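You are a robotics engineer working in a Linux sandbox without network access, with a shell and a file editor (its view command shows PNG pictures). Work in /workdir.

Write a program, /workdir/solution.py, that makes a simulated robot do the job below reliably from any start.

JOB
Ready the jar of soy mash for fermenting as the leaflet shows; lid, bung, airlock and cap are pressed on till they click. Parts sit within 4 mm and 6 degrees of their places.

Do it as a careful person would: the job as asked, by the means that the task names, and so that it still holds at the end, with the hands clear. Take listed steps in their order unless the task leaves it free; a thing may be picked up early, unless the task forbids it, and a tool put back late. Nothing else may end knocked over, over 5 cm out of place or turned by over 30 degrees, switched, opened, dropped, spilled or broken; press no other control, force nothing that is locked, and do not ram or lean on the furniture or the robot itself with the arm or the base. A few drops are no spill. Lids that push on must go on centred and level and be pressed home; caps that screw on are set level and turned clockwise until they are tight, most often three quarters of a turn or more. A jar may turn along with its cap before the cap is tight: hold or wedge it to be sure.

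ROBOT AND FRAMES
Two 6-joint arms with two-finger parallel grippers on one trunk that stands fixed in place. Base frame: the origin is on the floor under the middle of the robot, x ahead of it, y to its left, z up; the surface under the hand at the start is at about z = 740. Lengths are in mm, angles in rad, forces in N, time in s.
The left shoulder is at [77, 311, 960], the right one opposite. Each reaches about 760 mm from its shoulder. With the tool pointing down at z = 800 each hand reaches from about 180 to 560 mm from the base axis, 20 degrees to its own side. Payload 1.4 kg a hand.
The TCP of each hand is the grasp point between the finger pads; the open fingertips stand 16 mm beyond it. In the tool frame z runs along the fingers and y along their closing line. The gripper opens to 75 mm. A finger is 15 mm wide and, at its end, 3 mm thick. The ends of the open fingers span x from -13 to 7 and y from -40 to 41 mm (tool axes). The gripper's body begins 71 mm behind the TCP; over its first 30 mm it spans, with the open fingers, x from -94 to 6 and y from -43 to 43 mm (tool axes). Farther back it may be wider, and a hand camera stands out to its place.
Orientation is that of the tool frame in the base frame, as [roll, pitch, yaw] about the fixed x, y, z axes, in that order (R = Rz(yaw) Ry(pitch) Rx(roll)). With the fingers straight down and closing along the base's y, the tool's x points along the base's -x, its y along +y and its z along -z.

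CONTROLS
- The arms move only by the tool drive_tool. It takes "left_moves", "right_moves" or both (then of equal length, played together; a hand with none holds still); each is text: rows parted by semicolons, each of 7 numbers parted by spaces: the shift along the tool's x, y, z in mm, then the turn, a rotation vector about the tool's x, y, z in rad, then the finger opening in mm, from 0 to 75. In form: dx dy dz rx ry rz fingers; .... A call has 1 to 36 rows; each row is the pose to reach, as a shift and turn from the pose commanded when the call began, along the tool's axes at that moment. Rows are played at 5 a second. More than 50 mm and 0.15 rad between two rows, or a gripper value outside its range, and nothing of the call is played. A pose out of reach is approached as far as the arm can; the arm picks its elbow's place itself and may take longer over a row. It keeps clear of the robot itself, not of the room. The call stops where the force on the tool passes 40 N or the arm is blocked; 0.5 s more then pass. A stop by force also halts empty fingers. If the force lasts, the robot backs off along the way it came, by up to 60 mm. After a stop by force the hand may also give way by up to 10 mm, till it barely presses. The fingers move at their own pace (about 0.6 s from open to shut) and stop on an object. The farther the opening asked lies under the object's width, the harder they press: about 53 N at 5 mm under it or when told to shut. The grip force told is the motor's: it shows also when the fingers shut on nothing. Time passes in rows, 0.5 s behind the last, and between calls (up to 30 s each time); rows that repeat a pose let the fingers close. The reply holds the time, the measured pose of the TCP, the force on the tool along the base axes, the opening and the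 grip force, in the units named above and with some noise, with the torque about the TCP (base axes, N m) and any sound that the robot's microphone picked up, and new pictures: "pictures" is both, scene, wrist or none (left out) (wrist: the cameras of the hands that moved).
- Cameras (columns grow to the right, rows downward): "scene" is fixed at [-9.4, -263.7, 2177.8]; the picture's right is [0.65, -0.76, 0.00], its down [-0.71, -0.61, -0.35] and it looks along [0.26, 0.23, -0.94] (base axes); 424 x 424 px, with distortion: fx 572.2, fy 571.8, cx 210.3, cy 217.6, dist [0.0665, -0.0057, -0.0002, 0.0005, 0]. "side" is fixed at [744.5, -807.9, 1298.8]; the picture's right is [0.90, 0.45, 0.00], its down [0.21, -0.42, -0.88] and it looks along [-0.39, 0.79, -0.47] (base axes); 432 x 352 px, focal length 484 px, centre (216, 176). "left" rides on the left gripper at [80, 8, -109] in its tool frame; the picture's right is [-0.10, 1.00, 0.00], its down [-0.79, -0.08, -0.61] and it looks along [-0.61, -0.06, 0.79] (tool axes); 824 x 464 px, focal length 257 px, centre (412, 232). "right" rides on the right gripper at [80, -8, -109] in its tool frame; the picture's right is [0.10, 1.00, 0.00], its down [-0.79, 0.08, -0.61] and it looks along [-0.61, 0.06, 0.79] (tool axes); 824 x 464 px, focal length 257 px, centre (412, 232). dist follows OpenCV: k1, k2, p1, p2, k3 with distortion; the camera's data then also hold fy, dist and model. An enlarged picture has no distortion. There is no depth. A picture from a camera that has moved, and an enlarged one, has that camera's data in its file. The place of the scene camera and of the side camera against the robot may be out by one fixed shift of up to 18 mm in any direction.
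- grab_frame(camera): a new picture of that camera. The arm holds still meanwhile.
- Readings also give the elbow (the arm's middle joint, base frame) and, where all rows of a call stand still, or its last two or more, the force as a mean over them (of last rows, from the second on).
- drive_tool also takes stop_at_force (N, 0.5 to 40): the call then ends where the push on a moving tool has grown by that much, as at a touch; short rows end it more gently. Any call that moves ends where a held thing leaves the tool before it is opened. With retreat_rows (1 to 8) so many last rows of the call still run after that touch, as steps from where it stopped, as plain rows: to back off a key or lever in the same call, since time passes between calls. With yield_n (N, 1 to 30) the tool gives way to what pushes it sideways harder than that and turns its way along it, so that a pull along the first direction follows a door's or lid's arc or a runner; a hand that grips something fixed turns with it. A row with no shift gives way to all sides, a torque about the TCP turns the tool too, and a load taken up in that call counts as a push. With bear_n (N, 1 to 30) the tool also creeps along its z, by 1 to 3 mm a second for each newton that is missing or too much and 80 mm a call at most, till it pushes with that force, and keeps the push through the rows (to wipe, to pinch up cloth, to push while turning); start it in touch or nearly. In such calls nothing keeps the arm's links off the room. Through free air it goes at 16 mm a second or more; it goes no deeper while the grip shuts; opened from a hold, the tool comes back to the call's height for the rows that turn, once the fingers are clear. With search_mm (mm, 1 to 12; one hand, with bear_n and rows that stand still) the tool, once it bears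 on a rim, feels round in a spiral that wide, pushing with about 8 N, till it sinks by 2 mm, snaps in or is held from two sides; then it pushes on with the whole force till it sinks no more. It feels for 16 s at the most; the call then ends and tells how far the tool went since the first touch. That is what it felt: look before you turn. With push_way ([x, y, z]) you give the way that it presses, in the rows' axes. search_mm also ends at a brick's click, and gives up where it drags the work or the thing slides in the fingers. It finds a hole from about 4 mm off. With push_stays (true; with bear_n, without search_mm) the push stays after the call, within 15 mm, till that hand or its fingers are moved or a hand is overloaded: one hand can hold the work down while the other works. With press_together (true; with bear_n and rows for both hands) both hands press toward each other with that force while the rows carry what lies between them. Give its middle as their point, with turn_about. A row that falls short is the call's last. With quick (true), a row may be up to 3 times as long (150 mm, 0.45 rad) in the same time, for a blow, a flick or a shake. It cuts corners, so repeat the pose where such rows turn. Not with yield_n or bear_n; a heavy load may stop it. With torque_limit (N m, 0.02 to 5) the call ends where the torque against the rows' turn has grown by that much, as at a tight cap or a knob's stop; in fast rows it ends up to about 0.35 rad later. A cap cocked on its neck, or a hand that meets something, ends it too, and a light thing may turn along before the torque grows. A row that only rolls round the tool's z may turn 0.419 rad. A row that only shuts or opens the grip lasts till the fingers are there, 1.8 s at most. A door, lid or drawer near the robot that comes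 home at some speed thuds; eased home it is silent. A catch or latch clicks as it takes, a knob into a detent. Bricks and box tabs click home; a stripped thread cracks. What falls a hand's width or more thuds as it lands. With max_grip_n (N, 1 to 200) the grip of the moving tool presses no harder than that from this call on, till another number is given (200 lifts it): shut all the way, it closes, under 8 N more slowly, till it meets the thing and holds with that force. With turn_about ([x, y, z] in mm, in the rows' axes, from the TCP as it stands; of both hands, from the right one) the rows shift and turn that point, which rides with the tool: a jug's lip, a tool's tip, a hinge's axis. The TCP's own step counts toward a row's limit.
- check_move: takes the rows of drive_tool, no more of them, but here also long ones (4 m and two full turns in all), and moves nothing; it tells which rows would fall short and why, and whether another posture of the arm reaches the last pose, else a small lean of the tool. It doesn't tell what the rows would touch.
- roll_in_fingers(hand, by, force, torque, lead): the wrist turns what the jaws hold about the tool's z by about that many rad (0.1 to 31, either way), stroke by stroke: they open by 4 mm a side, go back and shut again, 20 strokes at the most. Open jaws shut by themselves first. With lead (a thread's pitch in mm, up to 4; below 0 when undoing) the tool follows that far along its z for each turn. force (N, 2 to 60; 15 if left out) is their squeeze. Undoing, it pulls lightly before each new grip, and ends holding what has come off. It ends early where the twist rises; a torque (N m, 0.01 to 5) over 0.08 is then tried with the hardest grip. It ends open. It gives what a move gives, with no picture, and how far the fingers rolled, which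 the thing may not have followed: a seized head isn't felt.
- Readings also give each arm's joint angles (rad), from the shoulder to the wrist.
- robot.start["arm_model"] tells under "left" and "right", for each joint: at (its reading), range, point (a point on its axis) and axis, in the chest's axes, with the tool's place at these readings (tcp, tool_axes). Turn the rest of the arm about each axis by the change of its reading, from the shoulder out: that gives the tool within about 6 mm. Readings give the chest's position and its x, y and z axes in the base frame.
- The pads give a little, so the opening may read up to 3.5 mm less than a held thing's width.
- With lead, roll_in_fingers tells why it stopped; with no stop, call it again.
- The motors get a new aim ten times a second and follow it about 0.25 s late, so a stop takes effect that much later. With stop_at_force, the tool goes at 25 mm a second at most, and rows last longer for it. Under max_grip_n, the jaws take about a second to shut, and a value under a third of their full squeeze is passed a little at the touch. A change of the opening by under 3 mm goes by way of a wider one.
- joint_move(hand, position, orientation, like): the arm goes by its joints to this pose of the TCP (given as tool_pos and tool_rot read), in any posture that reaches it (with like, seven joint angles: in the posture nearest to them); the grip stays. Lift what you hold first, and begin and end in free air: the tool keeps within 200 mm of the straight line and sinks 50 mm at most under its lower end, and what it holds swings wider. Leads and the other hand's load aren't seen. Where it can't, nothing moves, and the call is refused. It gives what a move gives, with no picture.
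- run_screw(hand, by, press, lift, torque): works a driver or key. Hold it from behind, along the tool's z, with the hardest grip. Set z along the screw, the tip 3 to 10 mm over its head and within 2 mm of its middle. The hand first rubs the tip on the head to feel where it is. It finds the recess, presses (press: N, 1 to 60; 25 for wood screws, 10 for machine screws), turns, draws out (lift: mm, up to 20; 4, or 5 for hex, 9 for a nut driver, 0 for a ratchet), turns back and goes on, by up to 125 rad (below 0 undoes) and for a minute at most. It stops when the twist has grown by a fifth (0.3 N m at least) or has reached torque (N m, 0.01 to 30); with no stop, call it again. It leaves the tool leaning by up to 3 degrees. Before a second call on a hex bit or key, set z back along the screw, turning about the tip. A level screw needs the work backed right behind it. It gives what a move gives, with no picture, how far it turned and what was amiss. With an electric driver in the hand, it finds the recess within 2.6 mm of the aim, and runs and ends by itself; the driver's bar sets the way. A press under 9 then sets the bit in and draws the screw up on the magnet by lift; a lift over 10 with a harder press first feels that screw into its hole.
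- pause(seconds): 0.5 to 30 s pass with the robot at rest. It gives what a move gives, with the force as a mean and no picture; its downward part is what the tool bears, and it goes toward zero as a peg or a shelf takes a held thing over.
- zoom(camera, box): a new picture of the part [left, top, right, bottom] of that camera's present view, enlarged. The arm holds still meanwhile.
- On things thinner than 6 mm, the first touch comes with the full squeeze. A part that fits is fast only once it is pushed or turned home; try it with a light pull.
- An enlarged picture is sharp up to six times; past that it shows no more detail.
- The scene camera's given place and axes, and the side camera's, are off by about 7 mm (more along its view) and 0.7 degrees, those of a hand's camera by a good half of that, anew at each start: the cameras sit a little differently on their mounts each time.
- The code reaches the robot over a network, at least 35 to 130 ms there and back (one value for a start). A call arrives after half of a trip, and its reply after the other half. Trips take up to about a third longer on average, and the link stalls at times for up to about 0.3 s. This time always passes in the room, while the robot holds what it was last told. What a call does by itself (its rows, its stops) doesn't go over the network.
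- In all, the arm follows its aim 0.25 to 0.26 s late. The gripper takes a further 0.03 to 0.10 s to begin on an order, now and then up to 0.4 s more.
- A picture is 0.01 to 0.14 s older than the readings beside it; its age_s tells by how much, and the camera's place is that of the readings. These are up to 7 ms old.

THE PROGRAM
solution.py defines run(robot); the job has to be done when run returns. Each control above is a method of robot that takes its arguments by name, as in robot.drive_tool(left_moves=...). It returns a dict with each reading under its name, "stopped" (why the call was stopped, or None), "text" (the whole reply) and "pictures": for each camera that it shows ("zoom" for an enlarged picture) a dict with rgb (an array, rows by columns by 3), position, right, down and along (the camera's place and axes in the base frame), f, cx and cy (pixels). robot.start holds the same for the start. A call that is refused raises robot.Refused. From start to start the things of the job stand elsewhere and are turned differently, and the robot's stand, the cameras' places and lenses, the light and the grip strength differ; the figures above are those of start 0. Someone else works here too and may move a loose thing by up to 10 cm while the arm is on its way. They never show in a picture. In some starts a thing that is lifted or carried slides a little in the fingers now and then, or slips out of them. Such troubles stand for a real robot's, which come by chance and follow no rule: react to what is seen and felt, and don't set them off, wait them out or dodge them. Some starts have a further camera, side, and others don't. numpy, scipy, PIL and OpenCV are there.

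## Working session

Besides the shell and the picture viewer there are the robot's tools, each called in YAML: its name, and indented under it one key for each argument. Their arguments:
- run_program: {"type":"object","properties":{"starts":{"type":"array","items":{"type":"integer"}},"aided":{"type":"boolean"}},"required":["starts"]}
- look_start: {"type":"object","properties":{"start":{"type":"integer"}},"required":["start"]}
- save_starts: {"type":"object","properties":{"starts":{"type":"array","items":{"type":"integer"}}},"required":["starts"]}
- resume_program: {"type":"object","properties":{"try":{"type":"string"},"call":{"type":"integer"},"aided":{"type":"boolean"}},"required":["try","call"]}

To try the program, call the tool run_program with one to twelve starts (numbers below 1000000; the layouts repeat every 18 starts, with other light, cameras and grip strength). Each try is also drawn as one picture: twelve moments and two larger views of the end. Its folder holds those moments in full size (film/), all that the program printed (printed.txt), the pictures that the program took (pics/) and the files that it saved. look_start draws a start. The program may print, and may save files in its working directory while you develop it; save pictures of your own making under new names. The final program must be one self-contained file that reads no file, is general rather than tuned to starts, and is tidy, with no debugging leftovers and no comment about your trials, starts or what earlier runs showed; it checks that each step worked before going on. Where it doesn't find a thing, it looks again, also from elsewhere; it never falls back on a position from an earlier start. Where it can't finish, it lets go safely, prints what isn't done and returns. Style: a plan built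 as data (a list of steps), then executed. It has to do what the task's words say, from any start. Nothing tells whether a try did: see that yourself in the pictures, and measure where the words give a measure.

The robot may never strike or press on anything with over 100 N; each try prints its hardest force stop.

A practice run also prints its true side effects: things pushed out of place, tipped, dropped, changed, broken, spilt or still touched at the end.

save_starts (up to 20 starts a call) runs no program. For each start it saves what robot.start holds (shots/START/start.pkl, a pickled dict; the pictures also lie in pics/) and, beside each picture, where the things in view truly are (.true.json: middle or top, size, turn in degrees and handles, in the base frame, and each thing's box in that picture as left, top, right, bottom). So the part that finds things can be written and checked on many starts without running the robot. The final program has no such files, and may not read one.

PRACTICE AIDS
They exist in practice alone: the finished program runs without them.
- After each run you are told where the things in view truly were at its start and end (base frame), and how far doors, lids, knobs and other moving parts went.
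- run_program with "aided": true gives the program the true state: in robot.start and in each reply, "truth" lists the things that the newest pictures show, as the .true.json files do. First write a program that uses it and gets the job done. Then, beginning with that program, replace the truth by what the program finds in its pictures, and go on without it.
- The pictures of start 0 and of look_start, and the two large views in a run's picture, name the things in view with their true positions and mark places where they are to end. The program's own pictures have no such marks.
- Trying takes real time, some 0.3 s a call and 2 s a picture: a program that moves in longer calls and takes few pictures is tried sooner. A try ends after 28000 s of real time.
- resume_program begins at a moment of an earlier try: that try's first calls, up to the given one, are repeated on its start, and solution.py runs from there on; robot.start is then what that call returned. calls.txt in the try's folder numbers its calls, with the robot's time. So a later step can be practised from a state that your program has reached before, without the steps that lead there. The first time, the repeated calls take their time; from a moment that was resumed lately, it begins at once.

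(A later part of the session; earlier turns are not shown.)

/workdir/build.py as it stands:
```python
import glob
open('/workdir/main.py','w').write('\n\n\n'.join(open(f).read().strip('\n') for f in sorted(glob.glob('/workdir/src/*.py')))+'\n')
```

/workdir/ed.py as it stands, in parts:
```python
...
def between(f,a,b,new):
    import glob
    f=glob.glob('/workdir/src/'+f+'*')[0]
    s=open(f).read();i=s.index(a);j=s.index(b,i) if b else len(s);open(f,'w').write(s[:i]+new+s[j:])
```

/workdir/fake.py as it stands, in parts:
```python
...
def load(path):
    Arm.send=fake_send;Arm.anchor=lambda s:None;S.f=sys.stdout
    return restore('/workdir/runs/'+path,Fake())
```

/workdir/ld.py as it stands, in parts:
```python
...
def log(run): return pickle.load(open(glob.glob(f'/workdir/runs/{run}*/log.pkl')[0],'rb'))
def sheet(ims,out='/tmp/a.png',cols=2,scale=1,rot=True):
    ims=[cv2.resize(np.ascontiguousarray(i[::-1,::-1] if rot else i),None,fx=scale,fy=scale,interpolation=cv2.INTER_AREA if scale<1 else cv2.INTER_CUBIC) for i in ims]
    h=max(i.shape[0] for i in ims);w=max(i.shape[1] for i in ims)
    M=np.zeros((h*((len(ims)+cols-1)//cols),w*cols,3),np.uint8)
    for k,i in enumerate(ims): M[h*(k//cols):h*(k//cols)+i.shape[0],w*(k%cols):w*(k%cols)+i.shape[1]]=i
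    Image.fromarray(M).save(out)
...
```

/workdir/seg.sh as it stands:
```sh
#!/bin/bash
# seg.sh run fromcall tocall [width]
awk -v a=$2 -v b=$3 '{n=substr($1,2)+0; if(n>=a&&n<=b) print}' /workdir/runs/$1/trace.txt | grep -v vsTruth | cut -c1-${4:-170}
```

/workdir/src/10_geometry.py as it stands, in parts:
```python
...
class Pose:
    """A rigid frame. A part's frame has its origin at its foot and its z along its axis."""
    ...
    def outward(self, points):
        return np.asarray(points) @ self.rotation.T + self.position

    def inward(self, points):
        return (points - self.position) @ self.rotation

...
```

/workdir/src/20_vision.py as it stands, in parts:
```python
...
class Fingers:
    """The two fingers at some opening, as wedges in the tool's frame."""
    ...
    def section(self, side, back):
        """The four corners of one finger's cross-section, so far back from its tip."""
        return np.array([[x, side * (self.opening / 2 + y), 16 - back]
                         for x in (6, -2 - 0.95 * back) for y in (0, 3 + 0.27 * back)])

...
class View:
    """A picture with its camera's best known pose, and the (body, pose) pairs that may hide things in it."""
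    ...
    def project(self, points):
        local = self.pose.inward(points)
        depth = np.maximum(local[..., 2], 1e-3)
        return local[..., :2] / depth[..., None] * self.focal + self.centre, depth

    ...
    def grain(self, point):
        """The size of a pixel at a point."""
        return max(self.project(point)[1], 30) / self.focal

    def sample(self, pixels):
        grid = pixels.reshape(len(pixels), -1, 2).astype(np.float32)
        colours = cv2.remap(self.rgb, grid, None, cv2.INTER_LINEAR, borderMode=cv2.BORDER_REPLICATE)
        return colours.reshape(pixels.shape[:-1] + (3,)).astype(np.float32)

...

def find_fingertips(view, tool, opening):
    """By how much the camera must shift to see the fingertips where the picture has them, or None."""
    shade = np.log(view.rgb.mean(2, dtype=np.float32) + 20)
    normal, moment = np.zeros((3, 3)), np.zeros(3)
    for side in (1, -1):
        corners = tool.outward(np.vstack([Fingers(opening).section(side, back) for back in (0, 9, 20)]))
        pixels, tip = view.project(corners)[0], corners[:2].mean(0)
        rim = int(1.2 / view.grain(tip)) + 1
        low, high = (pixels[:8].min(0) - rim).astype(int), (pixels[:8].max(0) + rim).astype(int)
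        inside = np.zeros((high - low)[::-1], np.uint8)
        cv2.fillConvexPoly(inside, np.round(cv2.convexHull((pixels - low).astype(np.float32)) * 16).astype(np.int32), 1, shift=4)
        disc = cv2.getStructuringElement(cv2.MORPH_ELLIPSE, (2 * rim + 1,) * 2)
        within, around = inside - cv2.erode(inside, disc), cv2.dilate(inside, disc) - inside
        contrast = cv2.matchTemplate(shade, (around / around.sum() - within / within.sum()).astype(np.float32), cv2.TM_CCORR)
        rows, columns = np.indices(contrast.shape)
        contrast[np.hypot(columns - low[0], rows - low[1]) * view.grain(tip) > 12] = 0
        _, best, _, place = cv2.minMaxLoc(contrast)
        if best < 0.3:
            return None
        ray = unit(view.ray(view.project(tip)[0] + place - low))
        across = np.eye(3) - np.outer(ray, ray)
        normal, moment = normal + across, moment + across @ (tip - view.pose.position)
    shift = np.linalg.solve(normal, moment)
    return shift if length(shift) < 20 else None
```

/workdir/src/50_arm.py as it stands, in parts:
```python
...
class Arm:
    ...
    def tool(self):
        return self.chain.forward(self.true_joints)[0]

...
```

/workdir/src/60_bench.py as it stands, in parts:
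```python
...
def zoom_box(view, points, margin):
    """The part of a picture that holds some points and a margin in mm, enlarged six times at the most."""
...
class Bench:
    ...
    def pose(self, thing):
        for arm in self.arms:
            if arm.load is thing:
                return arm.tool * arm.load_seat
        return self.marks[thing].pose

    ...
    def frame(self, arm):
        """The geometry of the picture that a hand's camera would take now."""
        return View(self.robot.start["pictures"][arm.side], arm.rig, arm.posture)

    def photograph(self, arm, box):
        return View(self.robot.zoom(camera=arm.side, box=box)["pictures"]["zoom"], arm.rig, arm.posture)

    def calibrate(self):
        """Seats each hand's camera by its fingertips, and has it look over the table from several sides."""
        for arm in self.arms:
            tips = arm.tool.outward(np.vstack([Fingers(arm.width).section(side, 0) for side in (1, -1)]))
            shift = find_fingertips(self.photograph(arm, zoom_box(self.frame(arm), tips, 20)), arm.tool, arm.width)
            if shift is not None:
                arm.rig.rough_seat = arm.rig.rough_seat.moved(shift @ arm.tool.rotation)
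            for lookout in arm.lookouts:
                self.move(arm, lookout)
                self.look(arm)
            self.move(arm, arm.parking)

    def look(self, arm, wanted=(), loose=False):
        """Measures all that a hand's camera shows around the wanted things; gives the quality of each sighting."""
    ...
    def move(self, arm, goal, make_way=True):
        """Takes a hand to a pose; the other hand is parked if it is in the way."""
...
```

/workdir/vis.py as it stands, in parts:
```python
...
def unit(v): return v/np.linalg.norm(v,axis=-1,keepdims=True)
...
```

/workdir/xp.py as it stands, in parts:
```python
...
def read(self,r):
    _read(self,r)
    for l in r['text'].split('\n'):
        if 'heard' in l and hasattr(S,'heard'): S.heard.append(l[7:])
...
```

```bash
cd /workdir; cat > /tmp/e.py <<'EOF'
from ed import *
import re
p='/workdir/src/20_vision.py';s=open(p).read();i=s.index('def find_fingertips')
s=s[:i]+'''def find_fingertips(view, tool, opening):
    """Where in the tool's frame the camera must be, to see both dark fingertips where its picture has them."""
    points, normals = [], []
    for side in 1, -1:
        tip, back = (tool.outward(Fingers(opening).section(side, back)) for back in (0, 9))
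        for start, end in itertools.pairwise([back[2], tip[2], tip[0], tip[1], back[1]]):
            points += list(np.linspace(start, end, 7)[1:-1])
            normals += [side * unit(view.project(end)[0] - view.project(start)[0])[::-1] * [1, -1]] * 5
    shift, normals = np.zeros(3), np.array(normals) / view.grain(tool.position)
    for pace in 1.0, 0.25:
        shifts = shift + pace * np.array(list(itertools.product(range(-12, 13), repeat=3)))
        pixels = view.project(np.array(points) - shifts[:, None])[0]
        outside, inside = (view.sample(pixels + way * (pace + 0.2) * normals).mean(2) + 20 for way in (1, -1))
        shift = shifts[np.sqrt(np.log(outside / inside).clip(0, 0.8)).sum(1).argmax()]
    return tool.inward(view.pose.position + shift)
'''
open(p,'w').write(s)
between('60','''            tips = arm.tool.outward(np.vstack([Fingers''','''            self.move(arm, arm.parking)

    def look''','''            eyes = []
            for lookout in arm.lookouts:
                self.move(arm, lookout)
                tips = arm.tool.outward(np.vstack([Fingers(arm.width).section(side, 0) for side in (1, -1)]))
                eyes.append(find_fingertips(self.photograph(arm, zoom_box(self.frame(arm), tips, 20)), arm.tool, arm.width))
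                arm.rig.rough_seat = Pose(np.median(eyes, 0), arm.rig.rough_seat.rotation)
                self.look(arm)
''')
EOF
cat ed.py; PYTHONPATH=/workdir python3 /tmp/e.py; grep -n "def calibrate" -A14 src/60_bench.py; python3 build.py; cat > t35.py <<'EOF'
from ld import *
ims=[]
for run in sorted(glob.glob('runs/056_*')):
    for side,seat,pics in pickle.load(open(run+'/tips.pkl','rb')):
        es=[]
        for png,f,c,w in pics:
            v=View.__new__(View);v.rgb=cv2.imdecode(png,1);v.size=np.array(v.rgb.shape[1::-1]);v.focal=f;v.centre=c;v.pose=seat;t=time.time()
            es.append(find_fingertips(v,Pose(np.zeros(3)),w))
        print(run[-3:],side[0],*(np.array(es)-seat.position),'%.1fs'%(time.time()-t))
        v.pose=Pose(np.median(es,0),seat.rotation)
        for sd in 1,-1:
            img=(255*(v.rgb/255.)**0.6).astype(np.uint8);c=np.array([2,sd*38,13.]);k=100/(11/v.grain(c));pc=v.project(c)[0]
            img=cv2.warpAffine(img,np.array([[k,0,100-k*pc[0]],[0,k,100-k*pc[1]]]),(200,200),flags=cv2.INTER_CUBIC)
            for back in (0,9):
                for x in v.project(Fingers(w).section(sd,back))[0]: cv2.circle(img,tuple(((x-pc)*k+100).round().astype(int).tolist()),1,(255,0,255) if back else (255,255,0),-1)
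            ims.append(img)
sheet(ims,cols=8)
EOF
python3 t35.py
```

```text
def sub(f,a,b):
    import glob
    f=glob.glob('/workdir/src/'+f+'*')[0]
    s=open(f).read();assert s.count(a)==1,(f,a,s.count(a));open(f,'w').write(s.replace(a,b))
def between(f,a,b,new):
    import glob
    f=glob.glob('/workdir/src/'+f+'*')[0]
    s=open(f).read();i=s.index(a);j=s.index(b,i) if b else len(s);open(f,'w').write(s[:i]+new+s[j:])
209:    def calibrate(self):
210-        """Seats each hand's camera by its fingertips, and has it look over the table from several sides."""
211-        for arm in self.arms:
212-            eyes = []
213-            for lookout in arm.lookouts:
214-                self.move(arm, lookout)
215-                tips = arm.tool.outward(np.vstack([Fingers(arm.width).section(side, 0) for side in (1, -1)]))
216-                eyes.append(find_fingertips(self.photograph(arm, zoom_box(self.frame(arm), tips, 20)), arm.tool, arm.width))
217-                arm.rig.rough_seat = Pose(np.median(eyes, 0), arm.rig.rough_seat.rotation)
218-                self.look(arm)
219-            self.move(arm, arm.parking)
220-
221-    def look(self, arm, wanted=(), loose=False):
222-        """Measures all that a hand's camera shows around the wanted things; gives the quality of each sighting."""
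223-        frame = self.frame(arm)
183 l [-1.    1.   -6.75] [-1.    1.   -6.75] [-1.    1.   -6.75] 0.1s
183 r [-5.25  0.25  5.  ] [-5.25  0.25  5.  ] [-5.25  0.25  5.  ] 0.1s
184 l [ 2.25 -0.75  3.  ] [ 2.25 -0.75  3.  ] [ 2.5  -0.75  2.5 ] 0.1s
184 r [-3.25 -4.75  1.75] [-3.25 -4.75  1.75] [-3.25 -4.75  1.75] 0.1s
190 l [ 0.25  0.25 -9.  ] [ 0.25  0.25 -9.  ] [ 0.25  0.25 -9.  ] 0.1s
190 r [ 5.5   0.75 -8.  ] [ 5.25  0.75 -7.5 ] [ 5.5   0.75 -8.  ] 0.1s
191 l [-1.    1.    2.25] [-1.    1.    2.25] [-1.    1.    2.25] 0.1s
191 r [2.   2.25 0.  ] [ 2.25  2.25 -0.25] [ 2.25  2.25 -0.25] 0.1s
```

View /tmp/a.png

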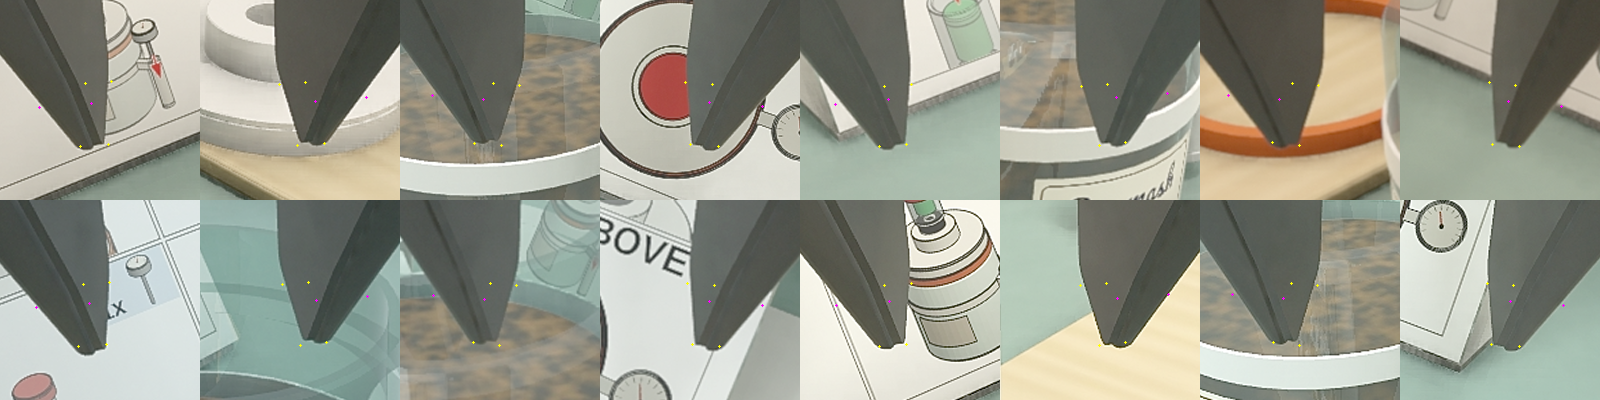

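```bash
cd /workdir; for r in runs/047_*; do awk -v r=${r: -3} '/=== STEP/{s=$5} /settle n=12/{print r,"S"s,$0}' $r/trace.txt | sed -E 's/ +/ /g; s/settle n=12//'; done | cut -c1-70 | paste - - ; ./seg.sh 047_start184 409 522 150 | grep -v -E "settle|fingers|comes_loose"; ./seg.sh 047_start180 148 170 150 | grep -v -E "settle|fingers|comes_loose"
```

```text
180 S0 [59 126]  [ 0.5 -0.6 1.3 -0.1 0. -0.1]	180 S3 [201 433]  [ 0.9 0.2 -0. 0.2 -0.3 0. ]
180 S4 [242 523]  [ 1.4 -0.2 1.8 0.4 0.1 0.2]	180 S4 [256 542]  [ 1. 0.3 0.5 0. -0.1 -0.2]
180 S9 [502 1177]  [ 0.6 -0.2 1.7 -0.1 0. -0.1]	184 S4 [206 459]  [-0.4 -0.6 -1.4 -0.2 0.7 0.1]
184 S6 [278 623]  [-1. -0. 1.7 -0. 0.2 0. ]	184 S6 [292 640]  [-0.3 0.5 -0.2 -0.1 0.3 0.1]
184 S7 [346 742]  [ 0.1 -0.6 -0.7 0. 0.6 0.1]	184 S8 [406 874]  [-1.4 -0.7 -1.9 -0. 0.7 0.3]
184 S9 [526 1158]  [ 1.3 0.7 -2.5 1.7 -0.3 -0.8]	185 S4 [191 438]  [-0.4 -0.3 -0.8 0.2 0.2 0.2]
187 S9 [381 946]  [ 0.5 0.9 0.7 -0.3 -0.4 -0.3]	189 S4 [197 419]  [-0.7 -0.4 1.2 0.3 0.4 0.5]
189 S9 [413 908]  [-0.1 -0.2 -0.8 -0.4 0.1 -0.2]	189 S9 [427 926]  [-0. 0.8 0.6 -0.1 0.1 0.2]
191 S0 [61 130]  [ 0.4 -0.2 -1.1 0.4 -0.3 0.3]	191 S1 [107 215]  [-1.4 -0.7 -1.7 -0.6 0.1 -0.5]
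191 S5 [258 529]  [0.2 0.8 2. 0.1 0. 0.1]	191 S9 [439 921]  [ 0.3 -0.1 0.1 -0.1 -0.2 0.1]
[409 878] === STEP 9 thermometer real 1926 cpu 275
[409 878] plan thermometer right final c3.5 h60 ph60 [ 386. -303.  763.] az-72 p34 -> [ 519. -125.  863.] az48 p60
[412 895] look L087 r !mometer q0.00 d[ 0.1 -0.2  0. ]; ow post q0.59
[412 895] SETBACK the thermometer is not where it was
[429 920] jar_in_place True
[429 920] survey S088 missing ['thermometer']
[429 920] === STEP 9 thermometer real 2003 cpu 299
[432 946] look L089 r !mometer q0.35 d[0. 0. 0.]; sleeve q0.98 d[0. 0. 0.]
[432 946]        sleeve 
[433 946] look L090 l mometer q0.45 d[-1.5 -2.8  2.7]; sleeve q0.87 d[ 0.   0.2 -0.2]; ow post q0.76
[434 946] look L091 l mometer q0.43 d[-9.3  4.4 -6.9]; sleeve q0.84 d[ 0. -0. -0.]; gh post q0.89; ow post q0.75
[435 946] look L092 r !mometer q0.34 d[0. 0. 0.]; sleeve q0.97 d[0. 0. 0.]
[435 946]        sleeve 
[435 946] CHECK thermometer () False unseen
[442 967] survey S093 missing []
[442 967] SETBACK the thermometer cannot be taken as it lies
[459 984] jar_in_place True
[459 984] survey S094 missing []
[459 984] === STEP 9 thermometer real 2114 cpu 333
[459 984] plan thermometer right final c5.3 h60 ph60 [ 387. -303.  764.] az-77 p33 -> [ 518. -123.  863.] az36 p60
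[461 1004] look L095 r !mometer q0.00 d[ 0.2 -1.   0. ]; ow post q0.83
[461 1004] SETBACK the thermometer is not where it was
[478 1022] jar_in_place True
[478 1022] survey S096 missing ['thermometer']
[478 1022] === STEP 9 thermometer real 2174 cpu 355
[481 1050] look L097 r !mometer q0.24 d[0. 0. 0.]; sleeve q0.98 d[ 0. -0.  0.]
[481 1050]        sleeve 
[482 1050] look L098 l mometer q0.47 d[-1.8 -2.7  2.5]; sleeve q0.89 d[ 0.   0.1 -0.1]; ow post q0.76
[483 1050] look L099 l mometer q0.41 d[-9.1  4.2 -6.8]; sleeve q0.90 d[-0. -0.  0.]; gh post q0.93; ow post q0.75
[484 1050] look L100 r !mometer q0.16 d[-0. -0.  0.]; sleeve q0.96 d[ 0. -0.  0.]
[484 1050]        sleeve 
[484 1050] CHECK thermometer () False unseen
[491 1073] survey S101 missing []
[491 1073] plan thermometer left final c10.1 h60 ph66 [666. 135. 767.] az-46 p34 -> [ 516. -118.  862.] az0 p66
[493 1088] look L102 l mometer q0.60 d[ 20.2 -23.    0.9]
[493 1088] SETBACK the thermometer cannot be taken as it lies
[510 1114] jar_in_place True
[510 1114] survey S103 missing []
[510 1114] === STEP 9 thermometer real 2317 cpu 405
[510 1114] plan thermometer right final c7.5 h60 ph66 [ 389. -304.  764.] az-100 p30 -> [ 519. -125.  862.] az48 p66
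[512 1135] look L104 r mometer q0.75 d[ 0.6 -1.  -3.7]
[148 305] look L034 r g plate q0.65 d[0. 0. 0.];  weight q0.88 d[-0.2  0.1  0.1]
[148 305] CHECK second weight () True [ 0.   0.7  0.1  0.1 -0.1]
[148 305] === STEP 3 sealing ring real 594 cpu 95
[148 305] plan sealing ring left final c1.8 h12 ph36 [495. 215. 777.] az-11 p33 -> [513.  52. 878.] az-24 p36
[150 317] look L035 l !ng ring q0.00 d[-0. -0. -0.]
[150 317] SETBACK the sealing ring is not where it was
[165 338] jar_in_place True
[165 338] survey S036 missing []
[165 338] === STEP 3 sealing ring real 676 cpu 125
[165 338] plan sealing ring left final c2.0 h12 ph36 [493. 156. 761.] az-50 p36 -> [513.  52. 878.] az-24 p36
[167 370] look L037 l ng ring q0.81 d[ 0.4 -0.2  0.2]; sleeve q0.86
```

```bash
cd /workdir; cat sh.py | head -20; cat t28.py | head -30; python3 sh.py 0.75 047_start184:87,95,104 047_start180:35
```

```text
import sys,glob,cv2,numpy as np
# usage: sh.py scale run:idx,idx ...
sc=float(sys.argv[1]);ims=[]
for a in sys.argv[2:]:
    r,idx=a.split(':')
    for i in idx.split(','):
        im=cv2.imread(glob.glob(f'/workdir/runs/{r}/[LS]{int(i):03d}.jpg')[0])
        if im.shape[1]==824: im=im[:,110:714]
        else: k=464/im.shape[0];im=cv2.resize(im,None,fx=k,fy=k,interpolation=cv2.INTER_AREA)
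        im=cv2.resize(im,None,fx=sc,fy=sc,interpolation=cv2.INTER_AREA).copy();cv2.putText(im,r[-3:]+':'+i,(3,14),0,.5,(0,255,255),1);ims.append(im)
cols=min(len(ims),max(1,int(1850/ims[0].shape[1])));h=max(i.shape[0] for i in ims);w=max(i.shape[1] for i in ims)
M=np.zeros((h*((len(ims)+cols-1)//cols),w*cols,3),np.uint8)
for k,i in enumerate(ims): M[h*(k//cols):h*(k//cols)+i.shape[0],w*(k%cols):w*(k%cols)+i.shape[1]]=i
cv2.imwrite('/tmp/a.png',M)
import glob,re,sys,collections
C=collections.defaultdict(lambda:collections.Counter())
for f in sum([glob.glob('runs/%s*/trace.txt'%r) for r in sys.argv[1:]],[]):
    L=[l for l in open(f) if 'vsTruth' not in l];part=None
    for i,l in enumerate(L):
        m=re.search(r'=== STEP (\d) (.*) real',l)
        if m: part=m[2]
        if 'held-vs-entry' in l:
            for who,k in (('own',L[i-2]),('wat',L[i-1])):
                items=[x for x in k.split(' ',5)[5].strip().split('; ') if ' d[' in x]
                p=[x for x in items if part[-7:] in x[:9]];b=[x for x in items if x not in p[:1]]
                for what,x in (('part',p),('base',b)):
                    C[part][who+' '+what+(' none' if not x else ' FAIL' if x[0][0]=='!' else ' low' if float(re.search(r'q([\d.]+)',x[0])[1])<0.55 else ' ok')]+=1
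for p in C: print(p,C[p]['own part ok'],{k:v for k,v in sorted(C[p].items()) if not k.endswith('ok')})
```

```bash
cd /workdir; sed -n '198,350p' src/20_vision.py
```

```text
@dataclass
class Match:
    """A body's pose as one picture shows it, its covariance (shift, turn), and the share of its edges that agree."""

    pose: Pose
    covariance: np.ndarray
    quality: float


NO_MATCH = Match(Pose(np.zeros(3)), np.eye(6), 0.0)


def best_of(matches):
    return max(matches, key=lambda match: match.quality)


def misfit(pose, other):
    """The shift and the swing of the axis that lead from one pose of a part to another."""
    return np.r_[other.position - pose.position, swing(pose.axis, other.axis)]


def fit_edges(view, shape, start, depth, tilt):
    """Refines a body's pose until its edges lie on those of the picture; it starts right to about a depth and a tilt."""
    pose, grain = start, view.grain(start.at(shape.middle))
    prior = np.diag(np.repeat([20.0, tilt], 3) ** -2)
    prior[:3, :3] += np.outer(*[unit(start.at(shape.middle) - view.pose.position) / depth] * 2)
    widest = np.clip(0.05 * shape.size / grain + 1 / grain, 4, 20)
    for reach in (*np.geomspace(widest, 2.5, 5), 2.5):
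        points, pixels, normals, weights = view.edges(shape, pose, 3)
        if weights.sum() < 8:
            return NO_MATCH
        offsets, clarity = view.nearest_edges(pixels, normals, reach)
        middle = pose.at(shape.middle)
        slant = (normals * (pixels - view.centre)).sum(1) / view.focal
        gradient = (np.c_[normals, -slant] * (view.focal / view.project(points)[1])[:, None]) @ view.pose.rotation.T
        jacobian = np.c_[gradient, np.cross(points - middle, gradient)]
        pull, step = np.r_[start.at(shape.middle) - middle, swing(pose.axis, start.axis)], np.zeros(6)
        for scale in np.array([2, 1.4, 1, 1]) * reach / 3:
            trust = weights * clarity / (1 + ((offsets - jacobian @ step) / scale) ** 2) ** 2
            trust *= min(1, 15 / max(trust.sum(), 1e-6)) / (reach / 6) ** 2
            normal = jacobian.T @ (jacobian * trust[:, None])
            step = np.linalg.solve(normal + prior, jacobian.T @ (trust * offsets) + prior @ pull)
        axis = turn(step[3:]) @ pose.axis
        pose = Pose.along(middle + step[:3] - shape.middle * axis, axis)
    agree = (abs(offsets - jacobian @ step) < 1.1) * np.minimum(clarity / 0.15, 1)
    quality = weights @ agree / (weights.sum() + 3)
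    mistaken_edges = np.repeat([0.1, 0.5 * DEGREE], 3) + np.repeat([8, 6 * DEGREE], 3) * max(0.68 - quality, 0)
    mistaken_size = np.r_[middle - view.pose.position, 0, 0, 0] * (0.008 + (0.4 * grain + 0.05) / shape.radius)
    covariance = (np.linalg.inv(normal + np.diag(np.repeat([50.0, 1.0], 3) ** -2))
                  + np.diag(mistaken_edges ** 2) + np.outer(mistaken_size, mistaken_size))
    if shape.clear:  # its inner edges can be taken for its outer ones
        nod = 4 * DEGREE * unit(np.cross(axis, middle - view.pose.position))
        covariance += block_diag(np.outer(axis, axis), np.outer(nod, nod))
    to_foot = np.block([[np.eye(3), skew(shape.middle * axis)], [np.zeros((3, 3)), np.eye(3)]])
    return Match(pose, to_foot @ covariance @ to_foot.T, quality)


def slide_outlines(view, shape, poses, radius, likeness=None):
    """Slides each pose's outline over the picture, up to a radius; gives (score, pose) for its best place.

    A likeness map, if given, tells for each pixel how well its colour suits the body.
    """
    middle = poses[0].at(shape.middle)
    grain = view.grain(middle)
    shrink = min(1.0, 45 * grain / max(shape.size, 22))
    room = int(radius / grain * shrink) + 1
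    half = int(2.2 * shape.size / grain * shrink) + room + 2
    corner = view.project(middle)[0] * shrink - half
    smooth = cv2.GaussianBlur(view.rgb, (0, 0), 0.45 / shrink) if shrink < 0.8 else view.rgb

    def cut(picture):
        return cv2.warpAffine(picture, np.c_[np.eye(2) * shrink, -corner], (2 * half + 1,) * 2, borderMode=cv2.BORDER_REPLICATE)

    def windows(pixels):
        cells = np.clip(np.round(pixels * shrink - corner).astype(int) - room, 0, 2 * (half - room))
        return [np.s_[y:y + 2 * room + 1, x:x + 2 * room + 1] for x, y in cells]

    patch = cv2.GaussianBlur(cut(smooth).astype(np.float32), (0, 0), 0.9)
    suits = None if likeness is None else cut(likeness)
    dx, dy = cv2.Sobel(patch, -1, 1, 0) / 8, cv2.Sobel(patch, -1, 0, 1) / 8
    xx, yy, xy = (dx * dx).sum(2), (dy * dy).sum(2), (dx * dy).sum(2)
    cosines, sines = (cv2.GaussianBlur(part / (xx + yy + 4 ** 2), (0, 0), 0.8) for part in (xx - yy, 2 * xy))
    results = []
    for pose in poses:
        _, pixels, normals, weights = view.edges(shape, pose, 2.5 / shrink)
        score = np.zeros((2 * room + 1,) * 2, np.float32)
        for window, (nx, ny), weight in zip(windows(pixels), normals.tolist(), weights.tolist()):
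            score += weight * (nx * nx - ny * ny) * cosines[window] + weight * 2 * nx * ny * sines[window]
        if suits is not None:
            score *= np.mean([suits[window] for window in windows(view.project(pose.outward(shape.filling))[0])], 0)
        pixel, depth = view.project(pose.at(shape.middle))
        _, best, _, cell = cv2.minMaxLoc(score)
        place = view.pose.position + view.ray(pixel + (np.array(cell) - room) / shrink) * depth
        results.append((best / (weights.sum() + 8), pose.moved(place - pose.at(shape.middle))))
    return results


def most_promising(results, count):
    """The poses with the highest scores, leaving out those that are much like a better one."""
    poses = []
    for _, pose in sorted(results, key=lambda result: -result[0]):
        if len(poses) < count and all(length(misfit(pose, better) * np.repeat([1, 25], 3)) > 3 for better in poses):
            poses.append(pose)
    return poses


def turned(shape, pose, axis):
    """A body's pose, turned about its middle to another axis."""
    return Pose.along(pose.at(shape.middle) - shape.middle * axis, axis)


def resting(shape, place, axis, floor):
    """The pose of a body with its bulk over a place and its lowest point at a height."""
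    pose = Pose.along(place - shape.bulk * axis, axis)
    return pose.moved(UP * (floor - shape.lowest(pose)[2]))


def set_down(view, shape, pose, floor):
    """A body's pose, slid along the line of sight until it rests on a floor."""
    middle = pose.at(shape.middle)
    place = view.at_height(view.project(middle)[0], floor + middle[2] - shape.lowest(pose)[2])
    return pose.moved(place - middle)


def tilted_axes(tilts, count):
    """Directions all round at some tilts, given in degrees; so many if they are level, else as far apart."""
    return [heading(side) * np.sin(tilt) + UP * np.cos(tilt)
            for tilt in np.multiply(tilts, DEGREE) for side in all_round(max(round(count * np.sin(tilt)), 1))]


def find_shape(view, shape, guess, radius, depth, tilt):
    """The matches for a body within a radius of a guess whose depth and tilt have these standard deviations."""
    outward = guess.at(shape.middle) - view.pose.position
    depths = int(min(2.5 * depth / length(outward), 0.16) / 0.04)
    leans = [0, 8, 16, 24][:1 + int(tilt / (3.5 * DEGREE))]
    poses = [turned(shape, guess, guess.rotation @ axis) for axis in tilted_axes(leans, 43)]
    poses = [pose.moved(outward * 0.04 * k) for pose in poses for k in sorted(range(-depths, depths + 1), key=abs)]
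    starts = [pose for pose in most_promising(slide_outlines(view, shape, poses, radius), 3)
              if length(misfit(guess, pose) * np.repeat([1, shape.size], 3)) > 0.8]
    return [fit_edges(view, shape, pose, max(depth, 2), max(tilt, 0.5 * DEGREE)) for pose in [guess] + starts]


def find_resting(view, shape, place, tilts, floor):
    """The matches for a body that lies near a place, turned any way, at one of some tilts or leaning on something."""
    axes = tilted_axes([*tilts, *[12, 24] * (0 in tilts)], 2 * shape.size)
    results = slide_outlines(view, shape, [resting(shape, place, axis, floor) for axis in axes], 25)
    place = set_down(view, shape, most_promising(results, 1)[0], floor).at(shape.bulk)
    results += slide_outlines(view, shape, [resting(shape, place, axis, floor) for axis in axes], 12)
    matches = [fit_edges(view, shape, pose, 8, 0.1) for pose in most_promising(results, 12)]
    best = best_of(matches).pose
    matches += find_shape(view, shape, Pose.along(best.at(2 * shape.bulk), -best.axis), 6, 6, 0.1)
    return [NO_MATCH] + [match for match in matches if abs(np.subtract(match.pose.tilt / DEGREE, tilts)).min() < 32]
```

```bash
cd /workdir && ls && wc -l src/*.py && cat solution.py | head -30
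```

```text
__pycache__
ba.py
build.py
dev.py
dev_solution.py
dimfit.py
dims.py
ed.py
ev.sh
fake.py
fits004.pkl
hooks.py
kin.py
ld.py
load.py
main.py
mont.py
old
pics
plot.py
probe.py
runs
seg.sh
sh.py
shapes.py
shots
solution.py
src
start0
t1.py
t10.py
t11.py
t12.py
t13.py
t14.py
t15.py
t16.py
t17.py
t18.py
t19.py
t2.py
t20.py
t21.py
t22.py
t23.py
t24.py
t25.py
t26.py
t27.py
t28.py
t29.py
t3.py
t30.py
t31.py
t32.py
t33.py
t34.py
t35.py
t4.py
t5.py
t6.py
t7.py
t8.py
t9.py
tr.sh
truths.py
vis.py
xp.py
   200 src/10_geometry.py
   366 src/20_vision.py
   113 src/25_shapes.py
    66 src/30_cameras.py
    73 src/35_world.py
   176 src/40_survey.py
   223 src/50_arm.py
   324 src/60_bench.py
   144 src/70_planning.py
   257 src/80_work.py
    55 src/90_run.py
  1997 total
import sys,os
os.environ['OMP_NUM_THREADS']='1'
sys.path.insert(0,'/workdir')
import pickle
from main import *
def run(robot):
    B=Bench(robot);out=[]
    for arm in B.arms:
        pics=[]
        for pose in arm.lookouts:
            arm.travel([arm.chain.solve(pose)])
            tips=arm.tool.outward(np.vstack([Fingers(arm.width).section(side,0) for side in (1,-1)]))
            v=B.photograph(arm,zoom_box(B.frame(arm),tips,20));pics.append((cv2.imencode('.png',v.rgb)[1],v.focal,v.centre,arm.width))
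        arm.travel([arm.chain.solve(arm.parking)])
        out.append((arm.side,arm.rig.seat,pics))
    pickle.dump(out,open('tips.pkl','wb'))
```

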